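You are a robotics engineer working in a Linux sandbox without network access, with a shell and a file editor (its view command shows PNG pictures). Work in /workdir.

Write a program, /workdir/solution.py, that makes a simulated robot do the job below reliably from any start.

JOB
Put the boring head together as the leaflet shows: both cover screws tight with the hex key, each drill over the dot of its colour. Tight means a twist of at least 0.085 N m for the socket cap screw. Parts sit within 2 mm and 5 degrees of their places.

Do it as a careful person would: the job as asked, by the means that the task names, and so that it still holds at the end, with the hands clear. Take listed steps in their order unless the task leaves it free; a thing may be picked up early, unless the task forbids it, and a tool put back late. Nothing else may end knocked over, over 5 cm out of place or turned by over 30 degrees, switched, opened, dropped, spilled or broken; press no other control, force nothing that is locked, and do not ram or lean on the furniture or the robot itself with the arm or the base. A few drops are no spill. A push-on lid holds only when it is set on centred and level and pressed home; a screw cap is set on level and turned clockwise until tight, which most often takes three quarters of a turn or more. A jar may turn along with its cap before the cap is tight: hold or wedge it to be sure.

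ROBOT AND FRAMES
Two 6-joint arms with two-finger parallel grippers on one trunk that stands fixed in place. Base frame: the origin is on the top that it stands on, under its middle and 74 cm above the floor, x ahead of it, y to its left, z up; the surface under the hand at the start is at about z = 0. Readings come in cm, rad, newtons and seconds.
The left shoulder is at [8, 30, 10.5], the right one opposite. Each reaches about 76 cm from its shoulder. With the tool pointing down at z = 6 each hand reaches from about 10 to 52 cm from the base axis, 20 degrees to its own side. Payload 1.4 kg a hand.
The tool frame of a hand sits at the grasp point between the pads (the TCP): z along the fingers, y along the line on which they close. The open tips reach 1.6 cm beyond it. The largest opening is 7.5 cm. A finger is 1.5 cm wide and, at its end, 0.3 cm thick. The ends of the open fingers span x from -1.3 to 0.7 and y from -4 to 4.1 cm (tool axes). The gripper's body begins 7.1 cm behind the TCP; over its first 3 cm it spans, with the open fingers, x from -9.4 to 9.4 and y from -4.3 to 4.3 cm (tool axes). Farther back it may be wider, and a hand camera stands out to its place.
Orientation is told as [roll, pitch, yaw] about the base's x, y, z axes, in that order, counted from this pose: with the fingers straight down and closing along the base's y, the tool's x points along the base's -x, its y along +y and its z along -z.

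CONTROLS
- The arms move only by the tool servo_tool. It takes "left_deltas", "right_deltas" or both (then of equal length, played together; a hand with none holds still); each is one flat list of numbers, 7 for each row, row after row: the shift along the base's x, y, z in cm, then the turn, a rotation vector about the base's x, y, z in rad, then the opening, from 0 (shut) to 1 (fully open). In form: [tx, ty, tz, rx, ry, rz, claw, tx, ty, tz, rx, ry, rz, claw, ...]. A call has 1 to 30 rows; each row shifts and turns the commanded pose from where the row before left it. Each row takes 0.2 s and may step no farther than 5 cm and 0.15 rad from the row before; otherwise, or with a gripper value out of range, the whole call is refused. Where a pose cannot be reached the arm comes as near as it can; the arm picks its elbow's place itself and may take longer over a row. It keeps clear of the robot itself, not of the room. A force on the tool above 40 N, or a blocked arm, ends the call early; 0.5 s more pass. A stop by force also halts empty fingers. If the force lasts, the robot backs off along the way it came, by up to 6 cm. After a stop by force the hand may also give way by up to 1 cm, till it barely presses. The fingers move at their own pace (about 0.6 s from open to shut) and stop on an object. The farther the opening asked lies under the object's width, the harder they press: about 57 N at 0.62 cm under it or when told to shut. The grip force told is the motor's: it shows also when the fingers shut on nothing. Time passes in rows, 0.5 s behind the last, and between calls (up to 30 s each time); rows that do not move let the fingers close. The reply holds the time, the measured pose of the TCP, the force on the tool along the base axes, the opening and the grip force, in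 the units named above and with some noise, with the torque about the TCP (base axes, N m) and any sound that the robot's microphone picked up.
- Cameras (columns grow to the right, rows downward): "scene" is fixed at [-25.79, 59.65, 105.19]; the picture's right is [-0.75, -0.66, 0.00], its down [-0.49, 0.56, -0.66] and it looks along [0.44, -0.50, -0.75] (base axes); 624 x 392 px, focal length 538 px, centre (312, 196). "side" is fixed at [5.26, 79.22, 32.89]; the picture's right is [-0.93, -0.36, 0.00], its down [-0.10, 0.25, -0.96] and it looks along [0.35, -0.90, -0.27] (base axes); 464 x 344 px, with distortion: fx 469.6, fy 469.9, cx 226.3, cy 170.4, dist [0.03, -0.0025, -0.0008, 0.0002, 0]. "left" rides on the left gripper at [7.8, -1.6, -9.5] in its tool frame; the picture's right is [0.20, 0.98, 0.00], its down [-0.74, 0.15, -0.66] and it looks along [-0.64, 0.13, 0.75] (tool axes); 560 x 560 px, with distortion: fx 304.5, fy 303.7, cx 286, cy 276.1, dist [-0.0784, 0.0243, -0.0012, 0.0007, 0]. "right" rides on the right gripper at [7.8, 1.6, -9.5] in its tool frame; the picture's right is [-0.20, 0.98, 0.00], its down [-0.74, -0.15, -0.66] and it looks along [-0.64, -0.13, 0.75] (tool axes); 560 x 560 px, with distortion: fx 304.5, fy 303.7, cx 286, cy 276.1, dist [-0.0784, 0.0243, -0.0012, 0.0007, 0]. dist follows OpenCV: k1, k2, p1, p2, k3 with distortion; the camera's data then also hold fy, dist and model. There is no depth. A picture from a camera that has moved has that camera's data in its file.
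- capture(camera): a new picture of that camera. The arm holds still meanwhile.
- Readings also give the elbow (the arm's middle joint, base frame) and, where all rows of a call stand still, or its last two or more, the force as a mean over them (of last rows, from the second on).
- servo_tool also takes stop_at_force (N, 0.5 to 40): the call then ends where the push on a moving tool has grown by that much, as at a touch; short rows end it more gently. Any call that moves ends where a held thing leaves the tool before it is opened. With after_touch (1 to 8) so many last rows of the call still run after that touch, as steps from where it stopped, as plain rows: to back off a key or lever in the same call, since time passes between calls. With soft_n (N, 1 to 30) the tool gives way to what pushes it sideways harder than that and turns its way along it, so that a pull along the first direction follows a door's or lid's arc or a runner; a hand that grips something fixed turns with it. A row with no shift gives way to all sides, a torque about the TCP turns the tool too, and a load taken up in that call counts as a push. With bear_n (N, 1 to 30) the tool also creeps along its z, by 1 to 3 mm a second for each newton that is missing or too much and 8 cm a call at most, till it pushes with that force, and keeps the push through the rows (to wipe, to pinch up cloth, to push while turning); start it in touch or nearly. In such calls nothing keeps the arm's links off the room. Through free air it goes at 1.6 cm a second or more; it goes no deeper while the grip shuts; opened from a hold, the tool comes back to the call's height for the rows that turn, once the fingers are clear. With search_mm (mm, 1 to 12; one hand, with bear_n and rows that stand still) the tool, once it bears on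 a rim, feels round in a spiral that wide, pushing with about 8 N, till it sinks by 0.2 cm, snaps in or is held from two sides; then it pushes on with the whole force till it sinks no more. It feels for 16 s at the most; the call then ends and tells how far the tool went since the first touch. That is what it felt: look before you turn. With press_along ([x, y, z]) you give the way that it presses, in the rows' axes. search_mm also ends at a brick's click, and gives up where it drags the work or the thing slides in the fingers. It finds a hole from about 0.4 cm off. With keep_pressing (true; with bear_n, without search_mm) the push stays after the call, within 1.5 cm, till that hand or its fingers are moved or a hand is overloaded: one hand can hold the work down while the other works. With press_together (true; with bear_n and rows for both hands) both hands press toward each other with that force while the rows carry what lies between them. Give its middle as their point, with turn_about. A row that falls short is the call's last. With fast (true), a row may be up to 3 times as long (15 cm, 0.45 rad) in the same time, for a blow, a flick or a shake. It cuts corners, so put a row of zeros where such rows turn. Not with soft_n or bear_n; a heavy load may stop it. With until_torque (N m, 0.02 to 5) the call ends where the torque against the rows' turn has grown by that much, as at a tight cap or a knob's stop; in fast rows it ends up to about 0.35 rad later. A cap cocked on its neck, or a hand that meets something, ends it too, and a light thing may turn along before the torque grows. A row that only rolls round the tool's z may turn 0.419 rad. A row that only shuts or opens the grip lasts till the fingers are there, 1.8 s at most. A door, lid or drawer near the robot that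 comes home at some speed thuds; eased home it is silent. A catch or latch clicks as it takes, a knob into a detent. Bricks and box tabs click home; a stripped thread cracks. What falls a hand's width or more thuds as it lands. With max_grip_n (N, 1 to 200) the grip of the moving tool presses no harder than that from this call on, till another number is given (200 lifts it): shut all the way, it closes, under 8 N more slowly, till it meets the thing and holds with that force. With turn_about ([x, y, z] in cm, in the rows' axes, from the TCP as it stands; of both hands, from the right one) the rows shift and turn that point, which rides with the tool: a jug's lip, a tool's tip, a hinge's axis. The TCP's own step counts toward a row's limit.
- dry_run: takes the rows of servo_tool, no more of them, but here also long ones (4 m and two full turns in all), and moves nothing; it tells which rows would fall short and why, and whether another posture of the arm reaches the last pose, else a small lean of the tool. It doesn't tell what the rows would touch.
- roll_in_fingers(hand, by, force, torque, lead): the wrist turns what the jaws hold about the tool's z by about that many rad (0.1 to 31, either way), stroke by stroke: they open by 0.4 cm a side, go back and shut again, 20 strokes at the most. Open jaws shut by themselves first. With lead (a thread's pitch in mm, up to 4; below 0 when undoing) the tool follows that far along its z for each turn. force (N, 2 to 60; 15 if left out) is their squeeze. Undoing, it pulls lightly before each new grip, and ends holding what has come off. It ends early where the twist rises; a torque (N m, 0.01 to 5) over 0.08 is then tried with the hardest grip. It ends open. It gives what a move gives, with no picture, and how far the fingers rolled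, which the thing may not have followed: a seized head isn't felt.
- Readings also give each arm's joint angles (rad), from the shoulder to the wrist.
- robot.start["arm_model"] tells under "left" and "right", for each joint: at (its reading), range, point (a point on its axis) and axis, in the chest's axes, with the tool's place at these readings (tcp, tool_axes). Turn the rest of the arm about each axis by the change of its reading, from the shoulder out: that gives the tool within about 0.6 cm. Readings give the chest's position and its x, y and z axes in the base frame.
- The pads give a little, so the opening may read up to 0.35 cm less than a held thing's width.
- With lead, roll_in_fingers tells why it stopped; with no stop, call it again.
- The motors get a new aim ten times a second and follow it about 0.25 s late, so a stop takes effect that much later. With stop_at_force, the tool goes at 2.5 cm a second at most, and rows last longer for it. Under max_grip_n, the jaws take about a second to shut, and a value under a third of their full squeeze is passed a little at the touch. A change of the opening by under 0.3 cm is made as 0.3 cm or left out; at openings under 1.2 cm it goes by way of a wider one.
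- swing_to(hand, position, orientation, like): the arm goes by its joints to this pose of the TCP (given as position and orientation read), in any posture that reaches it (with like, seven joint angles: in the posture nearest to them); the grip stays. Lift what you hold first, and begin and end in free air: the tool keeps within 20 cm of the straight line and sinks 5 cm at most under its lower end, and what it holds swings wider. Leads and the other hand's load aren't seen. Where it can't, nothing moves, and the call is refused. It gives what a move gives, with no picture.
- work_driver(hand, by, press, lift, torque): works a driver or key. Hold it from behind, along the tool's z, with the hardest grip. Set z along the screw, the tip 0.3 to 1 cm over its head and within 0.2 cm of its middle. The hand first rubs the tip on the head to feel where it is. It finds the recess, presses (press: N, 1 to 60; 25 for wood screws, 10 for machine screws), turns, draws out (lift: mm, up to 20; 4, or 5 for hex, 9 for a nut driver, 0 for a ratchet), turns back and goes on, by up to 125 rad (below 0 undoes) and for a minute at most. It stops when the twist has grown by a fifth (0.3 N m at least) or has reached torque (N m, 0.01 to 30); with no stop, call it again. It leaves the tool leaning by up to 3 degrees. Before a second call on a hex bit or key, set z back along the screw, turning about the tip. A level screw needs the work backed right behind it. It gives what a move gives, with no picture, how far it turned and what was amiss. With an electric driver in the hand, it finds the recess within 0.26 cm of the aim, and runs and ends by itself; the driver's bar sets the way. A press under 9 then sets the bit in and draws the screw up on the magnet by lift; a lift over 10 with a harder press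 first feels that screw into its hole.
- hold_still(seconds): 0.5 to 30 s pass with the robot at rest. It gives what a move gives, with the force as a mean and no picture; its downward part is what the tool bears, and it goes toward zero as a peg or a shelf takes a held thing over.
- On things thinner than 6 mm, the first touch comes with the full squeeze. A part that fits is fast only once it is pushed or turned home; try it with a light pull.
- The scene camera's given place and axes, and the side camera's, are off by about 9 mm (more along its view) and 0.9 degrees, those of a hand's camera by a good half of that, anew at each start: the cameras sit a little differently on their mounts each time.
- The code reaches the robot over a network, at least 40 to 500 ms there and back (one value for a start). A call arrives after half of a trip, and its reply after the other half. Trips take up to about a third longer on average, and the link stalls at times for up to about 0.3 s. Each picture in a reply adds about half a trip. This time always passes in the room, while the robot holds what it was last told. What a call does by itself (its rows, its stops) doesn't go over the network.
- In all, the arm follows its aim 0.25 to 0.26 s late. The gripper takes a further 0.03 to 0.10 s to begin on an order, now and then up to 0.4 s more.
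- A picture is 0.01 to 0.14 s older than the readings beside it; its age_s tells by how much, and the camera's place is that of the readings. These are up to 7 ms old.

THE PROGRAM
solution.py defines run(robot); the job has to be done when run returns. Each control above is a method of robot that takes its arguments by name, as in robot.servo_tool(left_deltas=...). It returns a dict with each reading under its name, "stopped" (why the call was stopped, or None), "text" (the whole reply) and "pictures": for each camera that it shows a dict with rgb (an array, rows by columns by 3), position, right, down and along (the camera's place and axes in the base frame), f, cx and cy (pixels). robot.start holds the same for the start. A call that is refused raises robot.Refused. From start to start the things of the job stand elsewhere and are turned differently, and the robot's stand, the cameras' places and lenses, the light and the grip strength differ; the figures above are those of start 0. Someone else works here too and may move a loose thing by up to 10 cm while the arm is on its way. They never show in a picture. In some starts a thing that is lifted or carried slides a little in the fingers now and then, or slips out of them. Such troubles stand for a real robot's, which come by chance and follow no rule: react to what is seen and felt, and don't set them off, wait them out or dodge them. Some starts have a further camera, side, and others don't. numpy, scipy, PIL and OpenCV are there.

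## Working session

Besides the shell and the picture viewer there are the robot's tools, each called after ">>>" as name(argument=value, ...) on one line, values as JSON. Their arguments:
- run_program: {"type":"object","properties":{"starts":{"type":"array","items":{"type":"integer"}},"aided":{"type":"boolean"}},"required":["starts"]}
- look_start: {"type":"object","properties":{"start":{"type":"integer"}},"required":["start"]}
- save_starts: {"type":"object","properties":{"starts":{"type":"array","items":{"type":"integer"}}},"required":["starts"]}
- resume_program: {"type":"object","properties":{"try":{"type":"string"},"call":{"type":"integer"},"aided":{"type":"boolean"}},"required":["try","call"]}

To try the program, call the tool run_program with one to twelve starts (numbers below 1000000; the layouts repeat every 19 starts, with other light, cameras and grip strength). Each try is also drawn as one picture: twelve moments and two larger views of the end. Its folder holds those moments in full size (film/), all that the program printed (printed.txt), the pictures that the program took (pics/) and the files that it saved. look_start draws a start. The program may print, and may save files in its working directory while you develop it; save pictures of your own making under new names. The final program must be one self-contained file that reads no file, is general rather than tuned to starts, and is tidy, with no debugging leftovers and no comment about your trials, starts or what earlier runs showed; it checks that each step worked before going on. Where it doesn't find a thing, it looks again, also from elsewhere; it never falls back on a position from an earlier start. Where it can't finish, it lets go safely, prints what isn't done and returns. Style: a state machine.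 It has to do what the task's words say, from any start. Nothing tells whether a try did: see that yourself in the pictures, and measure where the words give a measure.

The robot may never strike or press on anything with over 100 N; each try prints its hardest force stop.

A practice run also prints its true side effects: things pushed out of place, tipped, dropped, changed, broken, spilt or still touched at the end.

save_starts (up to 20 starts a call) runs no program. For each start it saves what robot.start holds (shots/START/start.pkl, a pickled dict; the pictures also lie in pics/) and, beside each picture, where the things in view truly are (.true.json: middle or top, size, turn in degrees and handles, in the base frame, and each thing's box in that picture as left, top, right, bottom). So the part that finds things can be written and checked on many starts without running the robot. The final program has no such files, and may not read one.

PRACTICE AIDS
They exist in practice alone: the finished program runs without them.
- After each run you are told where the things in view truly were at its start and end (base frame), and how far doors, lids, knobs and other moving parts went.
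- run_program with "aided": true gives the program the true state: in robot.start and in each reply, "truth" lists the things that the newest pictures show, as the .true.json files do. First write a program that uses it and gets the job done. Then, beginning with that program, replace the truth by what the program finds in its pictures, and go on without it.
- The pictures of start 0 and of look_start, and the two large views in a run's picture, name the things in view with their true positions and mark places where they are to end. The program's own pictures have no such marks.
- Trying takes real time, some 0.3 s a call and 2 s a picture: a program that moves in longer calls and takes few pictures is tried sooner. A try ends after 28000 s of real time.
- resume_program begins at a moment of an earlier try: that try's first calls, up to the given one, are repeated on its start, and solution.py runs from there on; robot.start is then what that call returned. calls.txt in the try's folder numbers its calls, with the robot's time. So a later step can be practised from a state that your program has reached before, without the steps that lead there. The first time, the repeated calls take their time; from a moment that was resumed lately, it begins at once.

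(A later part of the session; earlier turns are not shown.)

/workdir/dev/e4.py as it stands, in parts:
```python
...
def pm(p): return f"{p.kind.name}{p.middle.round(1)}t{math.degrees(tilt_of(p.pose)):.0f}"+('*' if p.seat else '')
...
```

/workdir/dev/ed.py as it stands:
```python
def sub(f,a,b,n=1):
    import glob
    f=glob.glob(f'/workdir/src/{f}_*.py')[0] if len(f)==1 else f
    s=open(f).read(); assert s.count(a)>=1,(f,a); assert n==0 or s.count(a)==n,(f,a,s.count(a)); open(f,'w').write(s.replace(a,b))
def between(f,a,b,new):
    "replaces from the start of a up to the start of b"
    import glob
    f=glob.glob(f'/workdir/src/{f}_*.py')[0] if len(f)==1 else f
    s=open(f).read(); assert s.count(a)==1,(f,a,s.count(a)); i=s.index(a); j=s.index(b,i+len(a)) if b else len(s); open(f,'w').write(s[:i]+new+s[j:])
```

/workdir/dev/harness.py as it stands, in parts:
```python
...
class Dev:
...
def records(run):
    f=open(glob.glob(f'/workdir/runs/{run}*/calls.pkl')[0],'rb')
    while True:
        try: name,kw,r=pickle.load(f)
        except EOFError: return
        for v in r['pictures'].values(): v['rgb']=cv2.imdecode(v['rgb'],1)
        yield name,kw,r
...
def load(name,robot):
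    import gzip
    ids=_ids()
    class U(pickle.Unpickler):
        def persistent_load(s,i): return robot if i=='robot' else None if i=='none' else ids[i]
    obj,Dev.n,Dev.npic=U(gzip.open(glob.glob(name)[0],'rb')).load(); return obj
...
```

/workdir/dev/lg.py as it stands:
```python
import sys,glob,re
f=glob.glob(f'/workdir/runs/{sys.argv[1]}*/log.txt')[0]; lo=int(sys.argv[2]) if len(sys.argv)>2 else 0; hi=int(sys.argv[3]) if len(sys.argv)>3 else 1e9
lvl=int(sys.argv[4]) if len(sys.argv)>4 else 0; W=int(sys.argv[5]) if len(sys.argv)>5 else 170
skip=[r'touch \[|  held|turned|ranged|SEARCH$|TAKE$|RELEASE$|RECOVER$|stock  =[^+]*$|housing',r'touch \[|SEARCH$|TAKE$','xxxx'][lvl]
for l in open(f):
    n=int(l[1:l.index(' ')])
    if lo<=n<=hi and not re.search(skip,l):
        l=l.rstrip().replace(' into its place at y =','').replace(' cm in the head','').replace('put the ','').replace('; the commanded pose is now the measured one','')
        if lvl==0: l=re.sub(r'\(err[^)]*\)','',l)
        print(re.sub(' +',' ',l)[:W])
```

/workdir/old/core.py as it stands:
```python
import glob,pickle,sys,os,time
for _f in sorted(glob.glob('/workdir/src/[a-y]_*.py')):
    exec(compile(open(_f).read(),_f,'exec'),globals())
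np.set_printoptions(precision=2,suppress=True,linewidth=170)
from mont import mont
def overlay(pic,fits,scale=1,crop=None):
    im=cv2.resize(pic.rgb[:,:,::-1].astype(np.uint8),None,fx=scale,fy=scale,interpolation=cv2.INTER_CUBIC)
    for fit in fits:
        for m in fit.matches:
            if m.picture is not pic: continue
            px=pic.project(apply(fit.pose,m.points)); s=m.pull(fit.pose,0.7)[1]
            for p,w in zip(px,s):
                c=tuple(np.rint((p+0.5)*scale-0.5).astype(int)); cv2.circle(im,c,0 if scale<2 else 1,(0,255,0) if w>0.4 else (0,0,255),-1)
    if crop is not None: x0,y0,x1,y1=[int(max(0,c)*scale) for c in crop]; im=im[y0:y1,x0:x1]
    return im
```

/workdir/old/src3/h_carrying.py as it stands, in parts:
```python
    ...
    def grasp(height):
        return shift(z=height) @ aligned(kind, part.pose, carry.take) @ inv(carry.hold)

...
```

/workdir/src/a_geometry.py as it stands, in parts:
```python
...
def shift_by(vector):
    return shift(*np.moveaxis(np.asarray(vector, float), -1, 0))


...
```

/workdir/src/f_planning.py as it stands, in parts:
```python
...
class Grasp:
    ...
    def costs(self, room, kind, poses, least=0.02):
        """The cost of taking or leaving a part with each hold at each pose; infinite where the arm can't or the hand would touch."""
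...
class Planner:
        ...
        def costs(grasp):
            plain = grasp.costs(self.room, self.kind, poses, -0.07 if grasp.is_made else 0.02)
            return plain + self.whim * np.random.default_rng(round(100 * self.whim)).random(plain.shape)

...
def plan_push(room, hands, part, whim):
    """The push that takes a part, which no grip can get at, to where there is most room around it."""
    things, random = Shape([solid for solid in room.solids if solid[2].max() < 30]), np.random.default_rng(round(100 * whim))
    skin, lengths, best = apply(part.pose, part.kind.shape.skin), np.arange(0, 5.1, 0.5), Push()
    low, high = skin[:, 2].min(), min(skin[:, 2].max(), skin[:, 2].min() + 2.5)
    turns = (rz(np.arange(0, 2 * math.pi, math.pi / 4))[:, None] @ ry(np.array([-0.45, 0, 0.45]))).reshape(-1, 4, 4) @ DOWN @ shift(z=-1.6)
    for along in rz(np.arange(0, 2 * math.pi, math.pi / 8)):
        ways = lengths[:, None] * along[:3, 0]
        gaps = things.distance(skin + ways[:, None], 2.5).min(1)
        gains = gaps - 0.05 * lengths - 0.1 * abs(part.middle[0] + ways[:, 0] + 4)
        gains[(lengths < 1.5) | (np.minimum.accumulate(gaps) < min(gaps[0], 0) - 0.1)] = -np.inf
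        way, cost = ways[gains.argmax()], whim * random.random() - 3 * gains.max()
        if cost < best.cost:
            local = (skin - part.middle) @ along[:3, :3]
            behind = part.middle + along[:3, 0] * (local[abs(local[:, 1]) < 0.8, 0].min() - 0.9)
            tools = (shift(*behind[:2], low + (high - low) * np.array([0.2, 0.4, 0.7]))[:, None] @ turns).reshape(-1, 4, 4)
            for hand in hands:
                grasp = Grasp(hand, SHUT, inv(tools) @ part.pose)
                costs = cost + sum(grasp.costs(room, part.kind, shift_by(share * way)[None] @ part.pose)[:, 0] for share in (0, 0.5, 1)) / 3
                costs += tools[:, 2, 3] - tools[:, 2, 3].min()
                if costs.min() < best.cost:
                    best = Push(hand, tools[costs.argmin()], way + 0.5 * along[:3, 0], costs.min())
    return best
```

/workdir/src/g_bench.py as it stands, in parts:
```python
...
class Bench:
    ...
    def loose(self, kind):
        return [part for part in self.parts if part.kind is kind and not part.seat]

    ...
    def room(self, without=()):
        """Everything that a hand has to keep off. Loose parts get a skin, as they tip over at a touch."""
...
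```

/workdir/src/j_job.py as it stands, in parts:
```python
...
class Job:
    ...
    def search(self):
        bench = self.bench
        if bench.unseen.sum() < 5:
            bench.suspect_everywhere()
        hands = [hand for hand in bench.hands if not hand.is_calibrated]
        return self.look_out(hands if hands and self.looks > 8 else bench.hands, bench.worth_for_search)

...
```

```bash
cd /workdir/dev; cat > /tmp/c.py <<'EOF'
from harness import *
for i,(n,k,r) in enumerate(records('033_start82')):
    if 299<=i<=312 or 334<i<351: print(i,n,np.array(r['left_position'])-(37.5,5,0),np.array(r['left_wrist_force']),r['left_gripper_width'],np.array(k.get('left_deltas',[0]*7)).reshape(-1,7).sum(0)[:3])
    if i>352: break
EOF
PYTHONPATH=$PYTHONPATH:. python /tmp/c.py; python - <<'EOF'
import cv2,numpy as np
ims=[cv2.imread(f'/workdir/runs/033_start82/ov/{n:03d}.jpg') for n in (72,74)]
cv2.imwrite('/workdir/v/a.png',np.hstack([cv2.resize(i,None,fx=0.6,fy=0.6) for i in ims]))
EOF
```

```text
Traceback (most recent call last):
  File "/tmp/c.py", line 3, in <module>
    if 299<=i<=312 or 334<i<351: print(i,n,np.array(r['left_position'])-(37.5,5,0),np.array(r['left_wrist_force']),r['left_gripper_width'],np.array(k.get('left_deltas',[0]*7)).reshape(-1,7).sum(0)[:3])
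                                                    ~^^^^^^^^^^^^^^^^^
KeyError: 'left_position'
```

View /workdir/v/a.png

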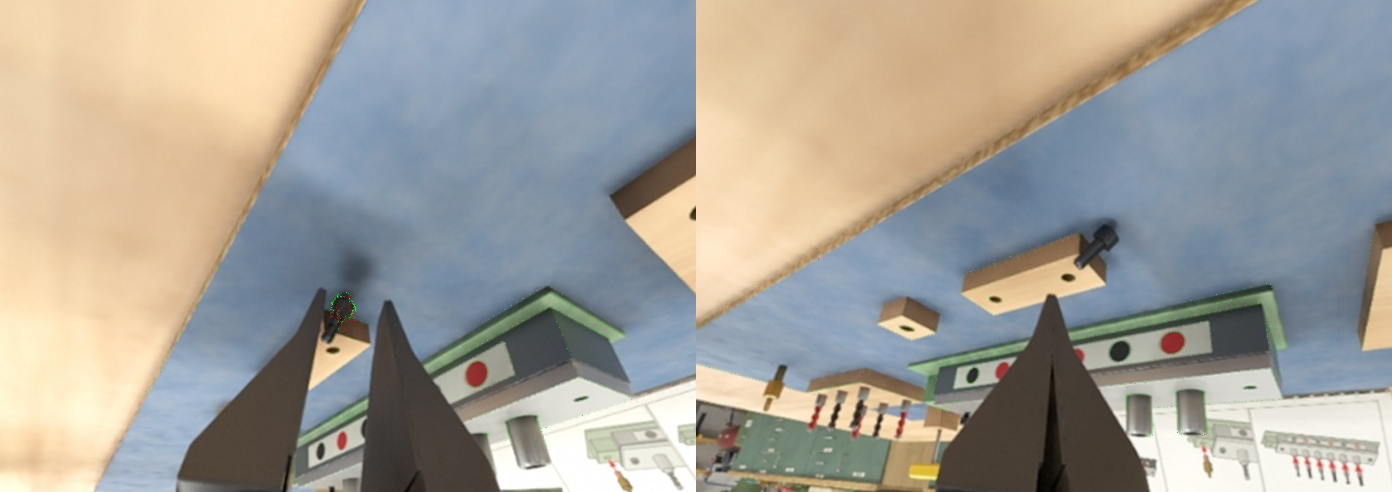

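```bash
cd /workdir/dev; cat > /tmp/a.py <<'EOF'
from ed import *
sub('f','''                costs = cost + sum(grasp.costs(room, part.kind, shift_by(share * way)[None] @ part.pose)[:, 0] for share in (0, 0.5, 1)) / 3
''','''                costs = cost + np.mean([grasp.costs(room, part.kind, T[None])[:, 0] for T in shift_by(ways[:gains.argmax() + 1]) @ part.pose], 0)
''')
EOF
PYTHONPATH=$PYTHONPATH:. python /tmp/a.py; cat > /tmp/c.py <<'EOF'
from e4 import *
Dev.out='/tmp'
for s in (299,334,369):
    j=load(f'/workdir/runs/033_start82/s/{s}.pkl',None); p=j.bench.loose(SCREW)[0]; t=time.time()
    u=plan_push(j.bench.room([p]),j.bench.hands,p,0.3); print(pm(p),u.hand and (u.hand.name,ph(u.start),u.way,u.cost),time.time()-t)
EOF
PYTHONPATH=$PYTHONPATH:. python /tmp/c.py; grep -n "does not go in" ../runs/033_start87/log.txt;  python lg.py 033_start87 255 400 2 190 | head -100
```

```text
screw[-11.    7.3   1.8]t138 ('left', '[-12.60 6.64 3.57] t154.2 h-45', array([3.89, 3.89, 0.  ]), np.float64(-4.2584920375788915)) 1.1290864944458008
screw[-11.    7.1   1.8]t132 ('left', '[-12.79 7.06 3.51] t154.2 h-45', array([5.08, 2.1 , 0.  ]), np.float64(-3.366304027512902)) 1.9957489967346191
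screw[-10.2   7.5   1.3]t80 ('left', '[-8.91 8.00 3.09] t154.2 h-45', array([-5.,  0.,  0.]), np.float64(-2.138520476216151)) 1.3637597560882568
245:#402 p80 460s TROUBLE insert the screw does not go in
#255 p63 302s touch [0. 0. 4.81] [0.05 -0.02 5.09] t0.4 h160 F[-0.2 -0.6 -1. ] T[0.06 0.07 0. ] w5.36
#256 p63 303s touch [0. 0. 4.29] [0.06 -0.03 4.58] t0.4 h160 F[ 1.1 -0.2 -0.4] T[0.02 0.09 0.02] w5.36
#257 p63 304s touch [0. 0. 3.78] [-0.00 -0.03 4.42] t0.3 h146 F[ 1.7 -0.5 8.4] T[ 0.08 0.29 -0.1 ] w5.36
#258 p63 305s touch [0. 0. 4.57] [0.04 -0.06 4.71] t0.4 h135 F[-4.9 4. -4.8] T[-0.02 0. 0. ] w5.36
#259 p63 306s touch [ 0.14 -0.06 3.91] [0.03 -0.05 4.42] t0.1 h98 F[-0.4 1.5 6.7] T[ 0.03 -0.11 0. ] w5.36
#260 p63 307s touch [ 0.14 -0.06 4.57] [0.07 -0.05 4.73] t0.1 h97 F[-6.2 4.8 -3.2] T[-0.04 -0.01 -0.06] w5.36
#261 p63 308s touch [-0.01 0.01 3.93] [-0.01 -0.05 4.42] t0.6 h124 F[ 4.6 -1.7 7.3] T[ 0.09 0.28 -0.06] w5.36
#262 p63 309s touch [-0.01 0.01 4.57] [0.02 -0.11 4.71] t0.6 h116 F[-6.1 4.1 -3.6] T[-0.03 -0.01 -0.04] w5.36
#263 p63 310s touch [ 0.05 -0.2 3.91] [-0.00 -0.12 4.44] t0.3 h112 F[1.9 0.7 5.8] T[-0.04 0.2 -0.08] w5.36
#264 p63 311s touch [ 0.05 -0.2 4.59] [0.02 -0.13 4.71] t0.3 h120 F[-5. 4.6 -4.8] T[-0.05 -0.01 -0.01] w5.36
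#265 p63 312s touch [ 0.05 -0.04 3.91] [0.03 -0.09 4.44] t0.4 h108 F[ 5.5 -2.4 9. ] T[ 0.1 0.36 -0.1 ] w5.36
#266 p63 313s touch [ 0.05 -0.04 4.59] [0.10 -0.08 4.65] t0.4 h115 F[-4.8 2.6 -5.3] T[ 0.02 -0.06 0.04] w5.36
#267 p63 314s touch [ 0.02 -0.13 3.85] [0.02 -0.10 4.42] t0.4 h114 F[-1. 1.9 6.7] T[ 0.04 0.17 -0.06] w5.36
#268 p63 315s touch [ 0.02 -0.13 4.22] [0.03 -0.12 4.46] t0.5 h110 F[-6.8 4.5 -2.1] T[-0.05 0.07 -0.03] w5.36
#271 p63 318s touch [0. 0. 6.79] [0.01 -0.01 7.05] t0.3 h144 F[ 3.1 -1. -0.6] T[0.01 0.08 0.01] w5.36
#272 p63 319s touch [0. 0. 6.25] [0.01 -0.01 6.58] t0.3 h144 F[ 1.4 -1.5 -1. ] T[0.05 0.08 0.01] w5.36
#273 p63 320s touch [0. 0. 5.78] [0.01 -0.01 6.10] t0.3 h144 F[ 0.8 -0.3 -0.5] T[ 0.03 0.08 -0.02] w5.36
#274 p63 321s touch [0. 0. 5.3] [-0.00 -0.01 5.64] t0.3 h144 F[ 2.6 -1.6 -0.5] T[ 0.03 0.09 -0.02] w5.36
#275 p63 322s touch [0. 0. 4.84] [0.00 0.01 5.22] t0.3 h144 F[ 2.2 -1. 2. ] T[ 0.17 0.07 -0.03] w5.36
#276 p63 323s touch [0. 0. 4.42] [-0.02 0.02 5.12] t0.5 h147 F[ 3.7 -1.9 9.1] T[ 0.2 0. -0.03] w5.36
#277 p63 324s touch [0. 0. 5.27] [0.06 -0.05 5.52] t0.5 h141 F[-2.8 3. -4.7] T[-0.03 -0.02 0.02] w5.36
#278 p63 325s touch [ 0.16 -0.05 4.72] [0.03 -0.02 5.10] t0.2 h130 F[-2.1 1. -1.8] T[ 0.01 0.08 -0.01] w5.36
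#279 p63 326s touch [ 0.16 -0.05 4.3 ] [0.03 -0.04 4.69] t0.2 h130 F[-0.5 0.3 0. ] T[ 0.04 0.08 -0.01] w5.36
#280 p63 327s touch [ 0.16 -0.05 3.89] [0.03 -0.02 4.45] t0.2 h130 F[ 0.2 -0.4 4.5] T[ 0.07 0.18 -0.09] w5.36
#281 p63 328s touch [ 0.16 -0.05 4.6 ] [0.04 -0.07 4.78] t0.2 h127 F[-4.5 3.3 -4.5] T[-0.04 -0.02 -0.04] w5.36
#282 p63 328s touch [-0.04 -0.01 3.98] [0.00 -0.03 4.45] t0.3 h143 F[ 4.6 -2.9 5.2] T[ 0.1 0.2 -0.06] w5.36
#283 p63 329s touch [-0.04 -0.01 4.6 ] [0.04 -0.09 4.78] t0.3 h143 F[-3.5 3.3 -5.1] T[-0.04 -0.07 -0.02] w5.36
#284 p63 330s touch [ 0.07 -0.18 3.98] [0.03 -0.11 4.46] t0.3 h124 F[-3. 3.7 2. ] T[-0.03 0.1 -0.07] w5.36
#285 p63 331s touch [ 0.07 -0.18 4.61] [0.04 -0.10 4.86] t0.2 h172 F[ 2.6 -0.9 -1.5] T[ 0.02 0.06 -0.02] w5.36
#286 p63 332s touch [ 0.07 -0.01 4.06] [0.05 0.01 4.49] t0.2 h168 F[ 4.9 -2.7 3.8] T[ 0.11 0.19 -0.03] w5.36
#287 p63 333s touch [ 0.07 -0.01 3.69] [0.05 0.02 4.42] t0.1 h144 F[ 2.9 -0.9 9.4] T[ 0.08 0.1 -0.03] w5.36
#288 p63 334s touch [ 0.07 -0.01 4.57] [0.04 -0.03 4.66] t0.2 h121 F[-3. 2.4 -4.2] T[-0.02 -0.02 0.03] w5.36
#289 p63 335s touch [-0.05 -0.09 3.86] [0.02 -0.07 4.42] t0.3 h122 F[ 4.6 -1.1 9.7] T[ 0.06 0.31 -0.03] w5.36
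#290 p63 336s touch [-0.05 -0.09 4.22] [0.01 -0.12 4.49] t0.5 h125 F[-4.1 4.2 -2.6] T[-0.06 0.01 -0.04] w5.36
#292 p64 337s held True firm s0.79 n336 slid s0.79 [-0.01 0. 0.01] [-0.1 0.3 0. ] [0.01 -0.10 7.48] t0.3 h-119 (err [ 0.01 -0.1 -0.02] true t0)
#294 p64 340s touch [-0. 0. 6.75] [0.02 0.01 6.97] t0.2 h-139 F[ 1.9 -2. -1.2] T[0.05 0.05 0.02] w5.36
#295 p64 341s touch [-0. 0. 6.17] [0.01 0.01 6.37] t0.2 h-162 F[ 3.6 -2.7 -1.3] T[0.07 0.07 0.06] w5.36
#296 p64 342s touch [-0. 0. 5.57] [-0.01 -0.01 5.89] t0.3 h-169 F[ 1.8 -0.9 0.3] T[ 0.04 0.1 -0.03] w5.36
#297 p64 343s touch [-0. 0. 5.09] [-0.01 -0.01 5.51] t0.3 h-171 F[ 0.2 -1.1 -0.5] T[0.09 0.09 0.02] w5.36
#298 p64 344s touch [-0. 0. 4.71] [-0.01 -0.03 4.99] t0.3 h-172 F[ 3. -1.7 -1.5] T[0.03 0.08 0.01] w5.36
#299 p64 344s touch [-0. 0. 4.19] [0.01 -0.00 4.51] t0.3 h-172 F[-1.5 0.8 0.2] T[0.04 0.1 0.02] w5.36
#300 p64 346s touch [-0. 0. 3.71] [-0.08 -0.07 4.39] t0.3 h126 F[ 3.7 -1.9 10.8] T[ 0.09 0.35 -0.12] w5.36
#301 p64 346s touch [-0. 0. 4.19] [-0.05 -0.06 4.47] t0.4 h128 F[-3.8 2. -2.9] T[ 0. 0. -0.05] w5.36
#301 p64 346s RELEASE
#304 p65 349s stock -black drill[ 8.6 -9.9 1.4]t92 =cover[-0. -0. 4.4]t0*(err [-0.03 -0.02 -0.09] true t0)
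#304 p65 349s PLAN screw -11.2 | screw[-14.3 26.2 1.3]t80 l g1.7 lean-60 c3.1 @[0.00 -11.20 4.00] t0.0 h0
#304 p65 349s TAKE
#307 p66 360s stock +screw[-10. 30.8 1.5]t88(err [-0.19 -0.24 0.19] true t80) -screw[-14.3 26.2 1.3]t80
#307 p66 360s TROUBLE take the screw is not as it was
#307 p66 360s RECOVER
#309 p67 362s PLAN screw -11.2 | screw[ -6.5 -11. 1.3]t80 l g1.7 lean38 c3.8 @[0.00 -11.20 4.00] t0.0 h0
#309 p67 362s TAKE
#321 p70 386s held True firm s0.79 n9 slid s0.84 [-0.1 0.01 -0.07] [0. 0.1 0. ] [-6.43 -11.95 4.55] t80.3 h97 (err [0.05 0.11 0.02] true t81)
#323 p71 391s held True firm s0.83 n21 slid s0.82 [-0.02 -0.01 -0.01] [-0. 0. -0.] [0.10 -11.00 7.74] t0.6 h32 (err [0.01 0.01 0.13] true t2)
#325 p72 393s held True firm s0.67 n20 slid s0.81 [ 0.15 -0.02 -0.23] [-0. 3.6 -0. ] [0.13 -11.17 5.46] t3.5 h-160 (err [0.07 0.01 0.34] true t2)
#328 p72 396s touch [ -0. -11.2 4.54] [0.08 -11.14 4.78] t0.3 h-115 F[-0.4 0.3 1. ] T[ 0.07 -0.07 0.02] w0.86
#329 p72 397s touch [ -0. -11.2 3.98] [0.08 -11.11 4.42] t0.4 h-147 F[-0.4 -2.1 5.1] T[0.03 0.12 0.01] w0.83
#330 p72 398s touch [ -0. -11.2 3.62] [0.13 -11.08 4.37] t1.0 h-148 F[-1.6 0.2 7.2] T[ 0.02 0.16 -0.02] w0.83
#331 p72 398s touch [ -0. -11.2 4.17] [0.08 -11.15 4.48] t0.5 h-140 F[-2.7 6. -0.1] T[ 0. -0.07 -0.04] w0.83
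#332 p73 398s look left no kit fit s0.70 n474
#332 p73 398s held True firm s0.82 n15 slid s0.82 [ 0. -0.01 0. ] [-0. 0. -0.] [0.08 -11.14 4.48] t0.5 h-141 (err [0.07 0.05 0.36] true t0)
#332 p73 398s ranged [-0. 0.04 0.42] [-0.9 -0.2 -0. ] s0.77 (err [0.06 0.11 0.78] true t0)
#335 p73 402s touch [ -0. -11.2 4.51] [0.04 -11.10 4.88] t0.4 h-145 F[ 1.1 -3. 4.4] T[ 0. 0.11 -0.01] w0.83
#336 p73 403s touch [ -0. -11.2 4.08] [0.16 -11.01 4.78] t1.1 h-155 F[-1.5 0.6 7.3] T[0.03 0.15 0.02] w0.83
#337 p73 404s touch [ -0. -11.2 4.58] [0.17 -11.05 4.90] t1.0 h-159 F[-0.8 1.4 2.1] T[-0.02 -0.06 0.03] w0.83
#339 p74 404s held True firm s0.79 n15 slid s0.80 [-0. -0.01 0. ] [-0. -0.1 -0. ] [-0.03 -11.16 5.04] t0.3 h-129 (err [-0.03 0.04 0.82] true t0)
#341 p74 407s touch [ -0. -11.2 4.26] [0.02 -11.11 4.81] t0.2 h-130 F[-1.5 0.6 4.5] T[ 0.02 0.11 -0.03] w0.83
#342 p74 408s touch [ -0. -11.2 4.61] [-0.01 -11.14 4.85] t0.1 h-41 F[-1.6 6.7 -0.2] T[ 0.02 -0.12 0.01] w0.83
#344 p74 410s touch [ -0.04 -11.27 4.42] [-0.01 -11.16 4.81] t0.2 h-8 F[-0.6 0. 4.5] T[0.02 0.06 0.03] w0.83
#345 p74 411s touch [ -0.04 -11.27 4.01] [0.11 -11.05 4.73] t0.9 h-155 F[-2.6 -1.1 7.9] T[ 0.01 0.13 -0.06] w0.83
#346 p74 412s touch [ -0.04 -11.27 4.53] [0.03 -11.14 4.83] t0.2 h-119 F[-3.6 9.3 0.5] T[-0.02 -0.07 0.02] w0.83
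#349 p74 414s touch [ 0.07 -11.16 4.26] [0.11 -11.06 4.78] t0.6 h-154 F[-1.9 -6.3 5.5] T[-0.05 0.13 0.07] w0.83
#350 p74 415s touch [ 0.07 -11.16 4.58] [0.11 -11.08 4.82] t0.4 h-156 F[-3.5 4. 1.8] T[-0.07 -0.04 0.07] w0.83
#351 p75 415s look left no kit fit s0.70 n472
#351 p75 415s held True firm s0.79 n18 slid s0.82 [-0. -0. 0.] [-0. -0.1 -0. ] [0.10 -11.07 4.82] t0.4 h-156 (err [0.1 0.12 0.7 ] true t0)
#351 p75 415s ranged [-0. 0. -0.] [-0. 0. -0.] s0.78 (err [0.1 0.12 0.71] true t0)
#353 p75 418s touch [ -0.07 -11.17 4.32] [0.07 -11.12 4.80] t0.2 h-169 F[-2.3 1.2 2.2] T[-0.08 0.05 -0.03] w0.83
#354 p75 419s touch [ -0.07 -11.17 4.6 ] [0.06 -11.14 4.84] t0.2 h-170 F[-1.9 4.4 0.1] T[-0.02 -0.13 0.04] w0.83
#356 p76 420s held True firm s0.78 n18 slid s0.78 [-0. -0. 0.] [-0. -0. -0.] [-0.01 -11.23 5.28] t0.2 h13 (err [-0. 0.07 0.77] true t0)
#357 p76 421s touch [ 0.02 -11.3 4.48] [-0.00 -11.19 4.88] t0.2 h-136 F[ 0.9 -6.4 3.4] T[-0.07 0.09 0.04] w0.83
#358 p76 422s touch [ 0.02 -11.3 4.08] [0.07 -11.10 4.78] t0.7 h-148 F[-2.5 0.7 6.5] T[ 0. 0.12 -0.04] w0.83
#359 p76 423s touch [ 0.02 -11.3 4.58] [0.00 -11.16 4.88] t0.2 h-129 F[-0.9 0.6 1. ] T[ 0.07 -0.06 0.03] w0.83
#362 p76 426s touch [ 0.06 -11.07 4.42] [0.05 -11.12 4.83] t0.1 h138 F[-1. -2.7 3.6] T[-0.01 0.07 0.01] w0.83
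#363 p76 427s touch [ 0.06 -11.07 4.03] [0.10 -11.05 4.76] t0.8 h-167 F[-4.4 3.2 7.1] T[-0.01 0.12 -0.03] w0.83
#364 p76 427s touch [ 0.06 -11.07 4.56] [0.07 -11.11 4.85] t0.5 h173 F[-2.7 4.6 0.3] T[ 0. -0.09 0. ] w0.83
#367 p76 430s touch [ -0.12 -11.29 4.6 ] [-0.10 -11.22 4.89] t0.1 h-94 F[-0.3 -0.6 2.9] T[-0.04 0.11 -0.04] w0.83
#368 p76 431s touch [ -0.12 -11.29 4.09] [0.04 -11.12 4.79] t1.0 h-155 F[-1.8 1.4 6.2] T[ 0.04 0.12 -0.03] w0.83
#369 p76 432s touch [ -0.12 -11.29 4.59] [0.02 -11.16 4.87] t0.7 h-157 F[-1.8 5.4 0.8] T[ 0.01 -0.09 -0.01] w0.83
#370 p77 432s look left no kit fit s0.71 n505
#370 p77 432s held True firm s0.78 n18 slid s0.80 [-0. 0. 0.] [-0. -0. 0.] [0.02 -11.16 4.87] t0.7 h-156 (err [0.01 0.13 0.76] true t1)
#370 p77 432s ranged [ 0. -0. -0.01] [-0. 0. 0.] s0.77 (err [0.01 0.13 0.75] true t1)
#373 p77 435s touch [ 0.13 -11.22 4.26] [0.09 -11.13 4.80] t0.3 h-123 F[-1.8 -1.8 6.7] T[ 0.03 0.14 -0.03] w0.83
#374 p77 436s touch [ 0.13 -11.22 4.6 ] [0.09 -11.14 4.87] t0.2 h-119 F[-4.1 4.1 1.4] T[-0.07 -0.07 0.02] w0.83
#376 p78 437s held True firm s0.79 n16 slid s0.81 [-0. -0. 0.] [-0. -0. -0.] [0.00 -11.19 5.06] t0.1 h-40 (err [0.01 0.11 0.84] true t0)
#378 p78 439s touch [ -0.06 -11.06 4.38] [0.01 -11.10 4.79] t0.3 h173 F[ 1.5 -5.5 3.6] T[ 0.07 0.05 -0.02] w0.83
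#379 p78 440s touch [ -0.06 -11.06 3.99] [0.08 -11.01 4.74] t1.0 h-168 F[-0.7 -6.6 6.1] T[-0.03 0.1 -0.05] w0.83
#380 p78 441s touch [ -0.06 -11.06 4.54] [-0.01 -11.12 4.82] t0.4 h171 F[-2.7 5.2 -0.5] T[ 0. -0.07 0.01] w0.83
#383 p78 444s touch [ -0.05 -11.4 4.66] [-0.13 -11.25 4.77] t0.4 h-67 F[-1.4 1.1 4.7] T[-0.02 0.17 -0.03] w0.83
#384 p78 445s touch [ -0.05 -11.4 3.97] [0.07 -11.11 4.71] t1.2 h-143 F[-1.6 0.7 6.6] T[ 0.05 0.12 -0.01] w0.83
#385 p78 446s touch [ -0.05 -11.4 4.51] [-0.01 -11.20 4.80] t0.9 h-133 F[-3.8 7.2 1.2] T[-0.01 -0.09 0. ] w0.83
```

```bash
cd /workdir/dev; python lg.py 033_start87 400 520 1 170 | grep -v touch | head -30; cat > /tmp/c.py <<'EOF'
import re,glob,numpy as np
for kind,home in (('screw',4.0),('cover',4.1),('spindle',2.08),('drill',5.3),('pin',2.27)):
  out=[]
  for f in sorted(glob.glob('/workdir/runs/03[23]*/log.txt')):
    cur=None
    for l in open(f):
        if ' PLAN ' in l:
            cur=kind in l.split('|')[0] and 'put' in l and f' {home:.2f}] t0.0' in l.split('@')[1] if '@' in l else None; z=[]; e=None
        elif cur and ' held ' in l and '(err' in l and not z: e=float(re.search(r'\(err \[(.*?)\]',l).group(1).split()[2])
        elif cur and ' touch ' in l: z.append(float(re.search(r'\] \[(.*?)\]',l).group(1).split()[2]))
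        elif cur and ('RELEASE' in l or 'TROUBLE' in l) and z: out.append((min(z)-home,np.nan if e is None else e,len(z))); cur=None
  o=np.array(out); print(kind,len(o),'read',np.percentile(o[:,0],[0,10,50,90,100]).round(2),'err',np.nanpercentile(o[:,1],[0,10,50,90,100]).round(2),'read-err',np.nanpercentile(o[:,0]-o[:,1],[0,10,50,90,100]).round(2),'touches',np.percentile(o[:,2],[50,90,97,100]))
EOF
python /tmp/c.py
```

```text
#402 p80 460s TROUBLE insert the screw does not go in
#402 p80 460s RECOVER
#405 p81 462s DUMP
#417 p82 478s stock +screw[-13.3 11.7 1.3]t80(err [0.03 0.08 0.03] true t80)
#417 p82 478s PLAN screw -11.2 | screw[-13.3 11.7 1.3]t80 l g1.7 lean45 c4.6 @[0.00 -11.20 4.00] t0.0 h0
#426 p85 496s held True firm s0.75 n8 slid s0.85 [-0.02 -0. -0.01] [-0. 0.2 -0. ] [-12.26 11.61 4.62] t80.5 h180 (err [-0.03 0.02 -0.02] true t80)
#428 p86 502s held True firm s0.73 n8 slid s0.78 [-0. 0. -0.] [ 0. -0.2 0. ] [0.04 -11.03 7.80] t1.1 h51 (err [-0.04 -0.01 0.09] true t1)
#431 p87 504s held True firm s0.80 n7 slid s0.76 [0. 0. 0.] [ 0. -0. 0.] [-0.00 -11.23 5.21] t0.4 h92 (err [-0.1 0.08 -0. ] true t1)
#436 p87 510s RELEASE
#439 p88 512s stock =screw[ -0. -11.2 5.1]t0*(err [-0.13 0.06 0.14] true t0)
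#439 p88 512s PLAN screw 11.2 | screw[-9.8 30.9 1.3]t80 l g1.7 lean-60 c4.0 @[0.00 11.20 4.00] t0.0 h0
#449 p91 530s held True firm s0.78 n26 slid s0.78 [ 0. -0. 0.01] [-0. -0. 0.1] [-10.34 30.31 4.43] t80.1 h43 (err [-0.03 -0.02 0. ] true t80)
#451 p92 534s held True firm s0.76 n25 slid s0.78 [0. 0. 0.01] [-0. -0.1 0.1] [-0.02 11.06 7.58] t0.8 h56 (err [-0.02 0.07 -0.03] true t1)
#453 p93 536s housing [ 0.02 -0.1 ] -0.03 cover [ 0. -0.1]
#453 p93 536s held True firm s0.79 n26 slid s0.80 [-0. 0.02 0. ] [-0.1 -0. 0.1] [0.00 11.24 5.42] t0.6 h167 (err [-0.01 0.05 0. ] true t1)
#458 p94 540s look left no kit fit s0.75 n799
#458 p94 540s held True firm s0.79 n26 slid s0.84 [-0.03 -0.01 -0. ] [ 0. -0.1 -0.1] [0.32 11.10 4.92] t1.0 h180 (err [0. 0. 0.01] true t1)
#458 p94 540s ranged [ 0.01 -0.01 0.03] [-0.1 -0. -0. ] s0.84 (err [0. 0. 0.01] true t1)
#464 p94 546s RELEASE
#467 p95 548s housing [ 0.21 -0.12] -0.64 cover [ 0.2 -0.1]
#467 p95 548s stock =screw[ 0.4 11.1 5. ]t0*(err [-0.04 -0.02 0.04] true t0)
#467 p95 548s PLAN tighten the screw at y = -11.2 | key[ 10.5 -27. 5.6]t1 r g8.2 lean-11 c0.7 @[0.09 -11.32 4.00] t0.0 h0
#480 p98 568s held True firm s0.74 n147 slid s0.75 [0. 0.03 0.01] [-0.2 -0.1 -0.2] [10.51 -26.78 6.70] t1.2 h-105 (no truth)
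#480 p98 568s APPROACH
#483 p99 571s held True firm s0.77 n140 slid s0.77 [ 0.01 -0.01 -0.01] [ 0.2 -0. 0.3] [0.19 -11.35 8.15] t1.9 h-141 (no truth)
#490 p100 578s look right no kit fit s0.68 n466
#490 p100 578s held True firm s0.76 n147 slid s0.74 [ 0.01 0. -0.01] [-0.1 0.1 -0. ] [1.17 -10.75 4.70] t0.2 h-160 (no truth)
#490 p100 578s ranged [ 0.04 -0.1 0.13] [ 0.1 0.1 -0.2] s0.76 (no truth)
#492 p101 580s held True firm s0.75 n146 slid s0.74 [ 0.01 -0.01 -0.01] [-0.1 -0. 0.3] [1.21 -10.73 6.91] t0.4 h-130 (no truth)
#495 p101 584s turned False [0.04 -11.29 5.57] t0.6 h-147 top 5.82 c[ 0.09 -11.32] spin 3.45 F[ 3.5 2.3 11.2] T[0.1 0.14 0.03] w1.30
screw 38 read [-0.45 -0.35 -0.05  0.22  0.79] err [-0.46 -0.06  0.02  0.24  0.34] read-err [-0.34 -0.32 -0.06  0.08  0.78] touches [ 4.    6.9  34.69 41.  ]
cover 18 read [-0.25 -0.2  -0.06  0.13  0.29] err [-0.12 -0.11 -0.05 -0.01  0.05] read-err [-0.23 -0.2  -0.01  0.21  0.24] touches [ 7.5  27.7  39.88 46.  ]
spindle 108 read [-0.44 -0.18 -0.11 -0.03  0.3 ] err [-0.11 -0.05 -0.01  0.05  1.35] read-err [-1.37 -0.16 -0.1  -0.04  0.02] touches [ 4.   16.   23.79 26.  ]
drill 96 read [-0.26 -0.23 -0.18 -0.11  0.18] err [-0.1  -0.05 -0.01  0.04  0.13] read-err [-0.3  -0.23 -0.16 -0.11  0.22] touches [ 5.   8.   9.3 21. ]
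pin 16 read [-0.27 -0.24 -0.15 -0.05 -0.02] err [-0.1  -0.07 -0.02  0.03  0.08] read-err [-0.21 -0.19 -0.12 -0.06 -0.04] touches [ 5. 14. 14. 14.]
```

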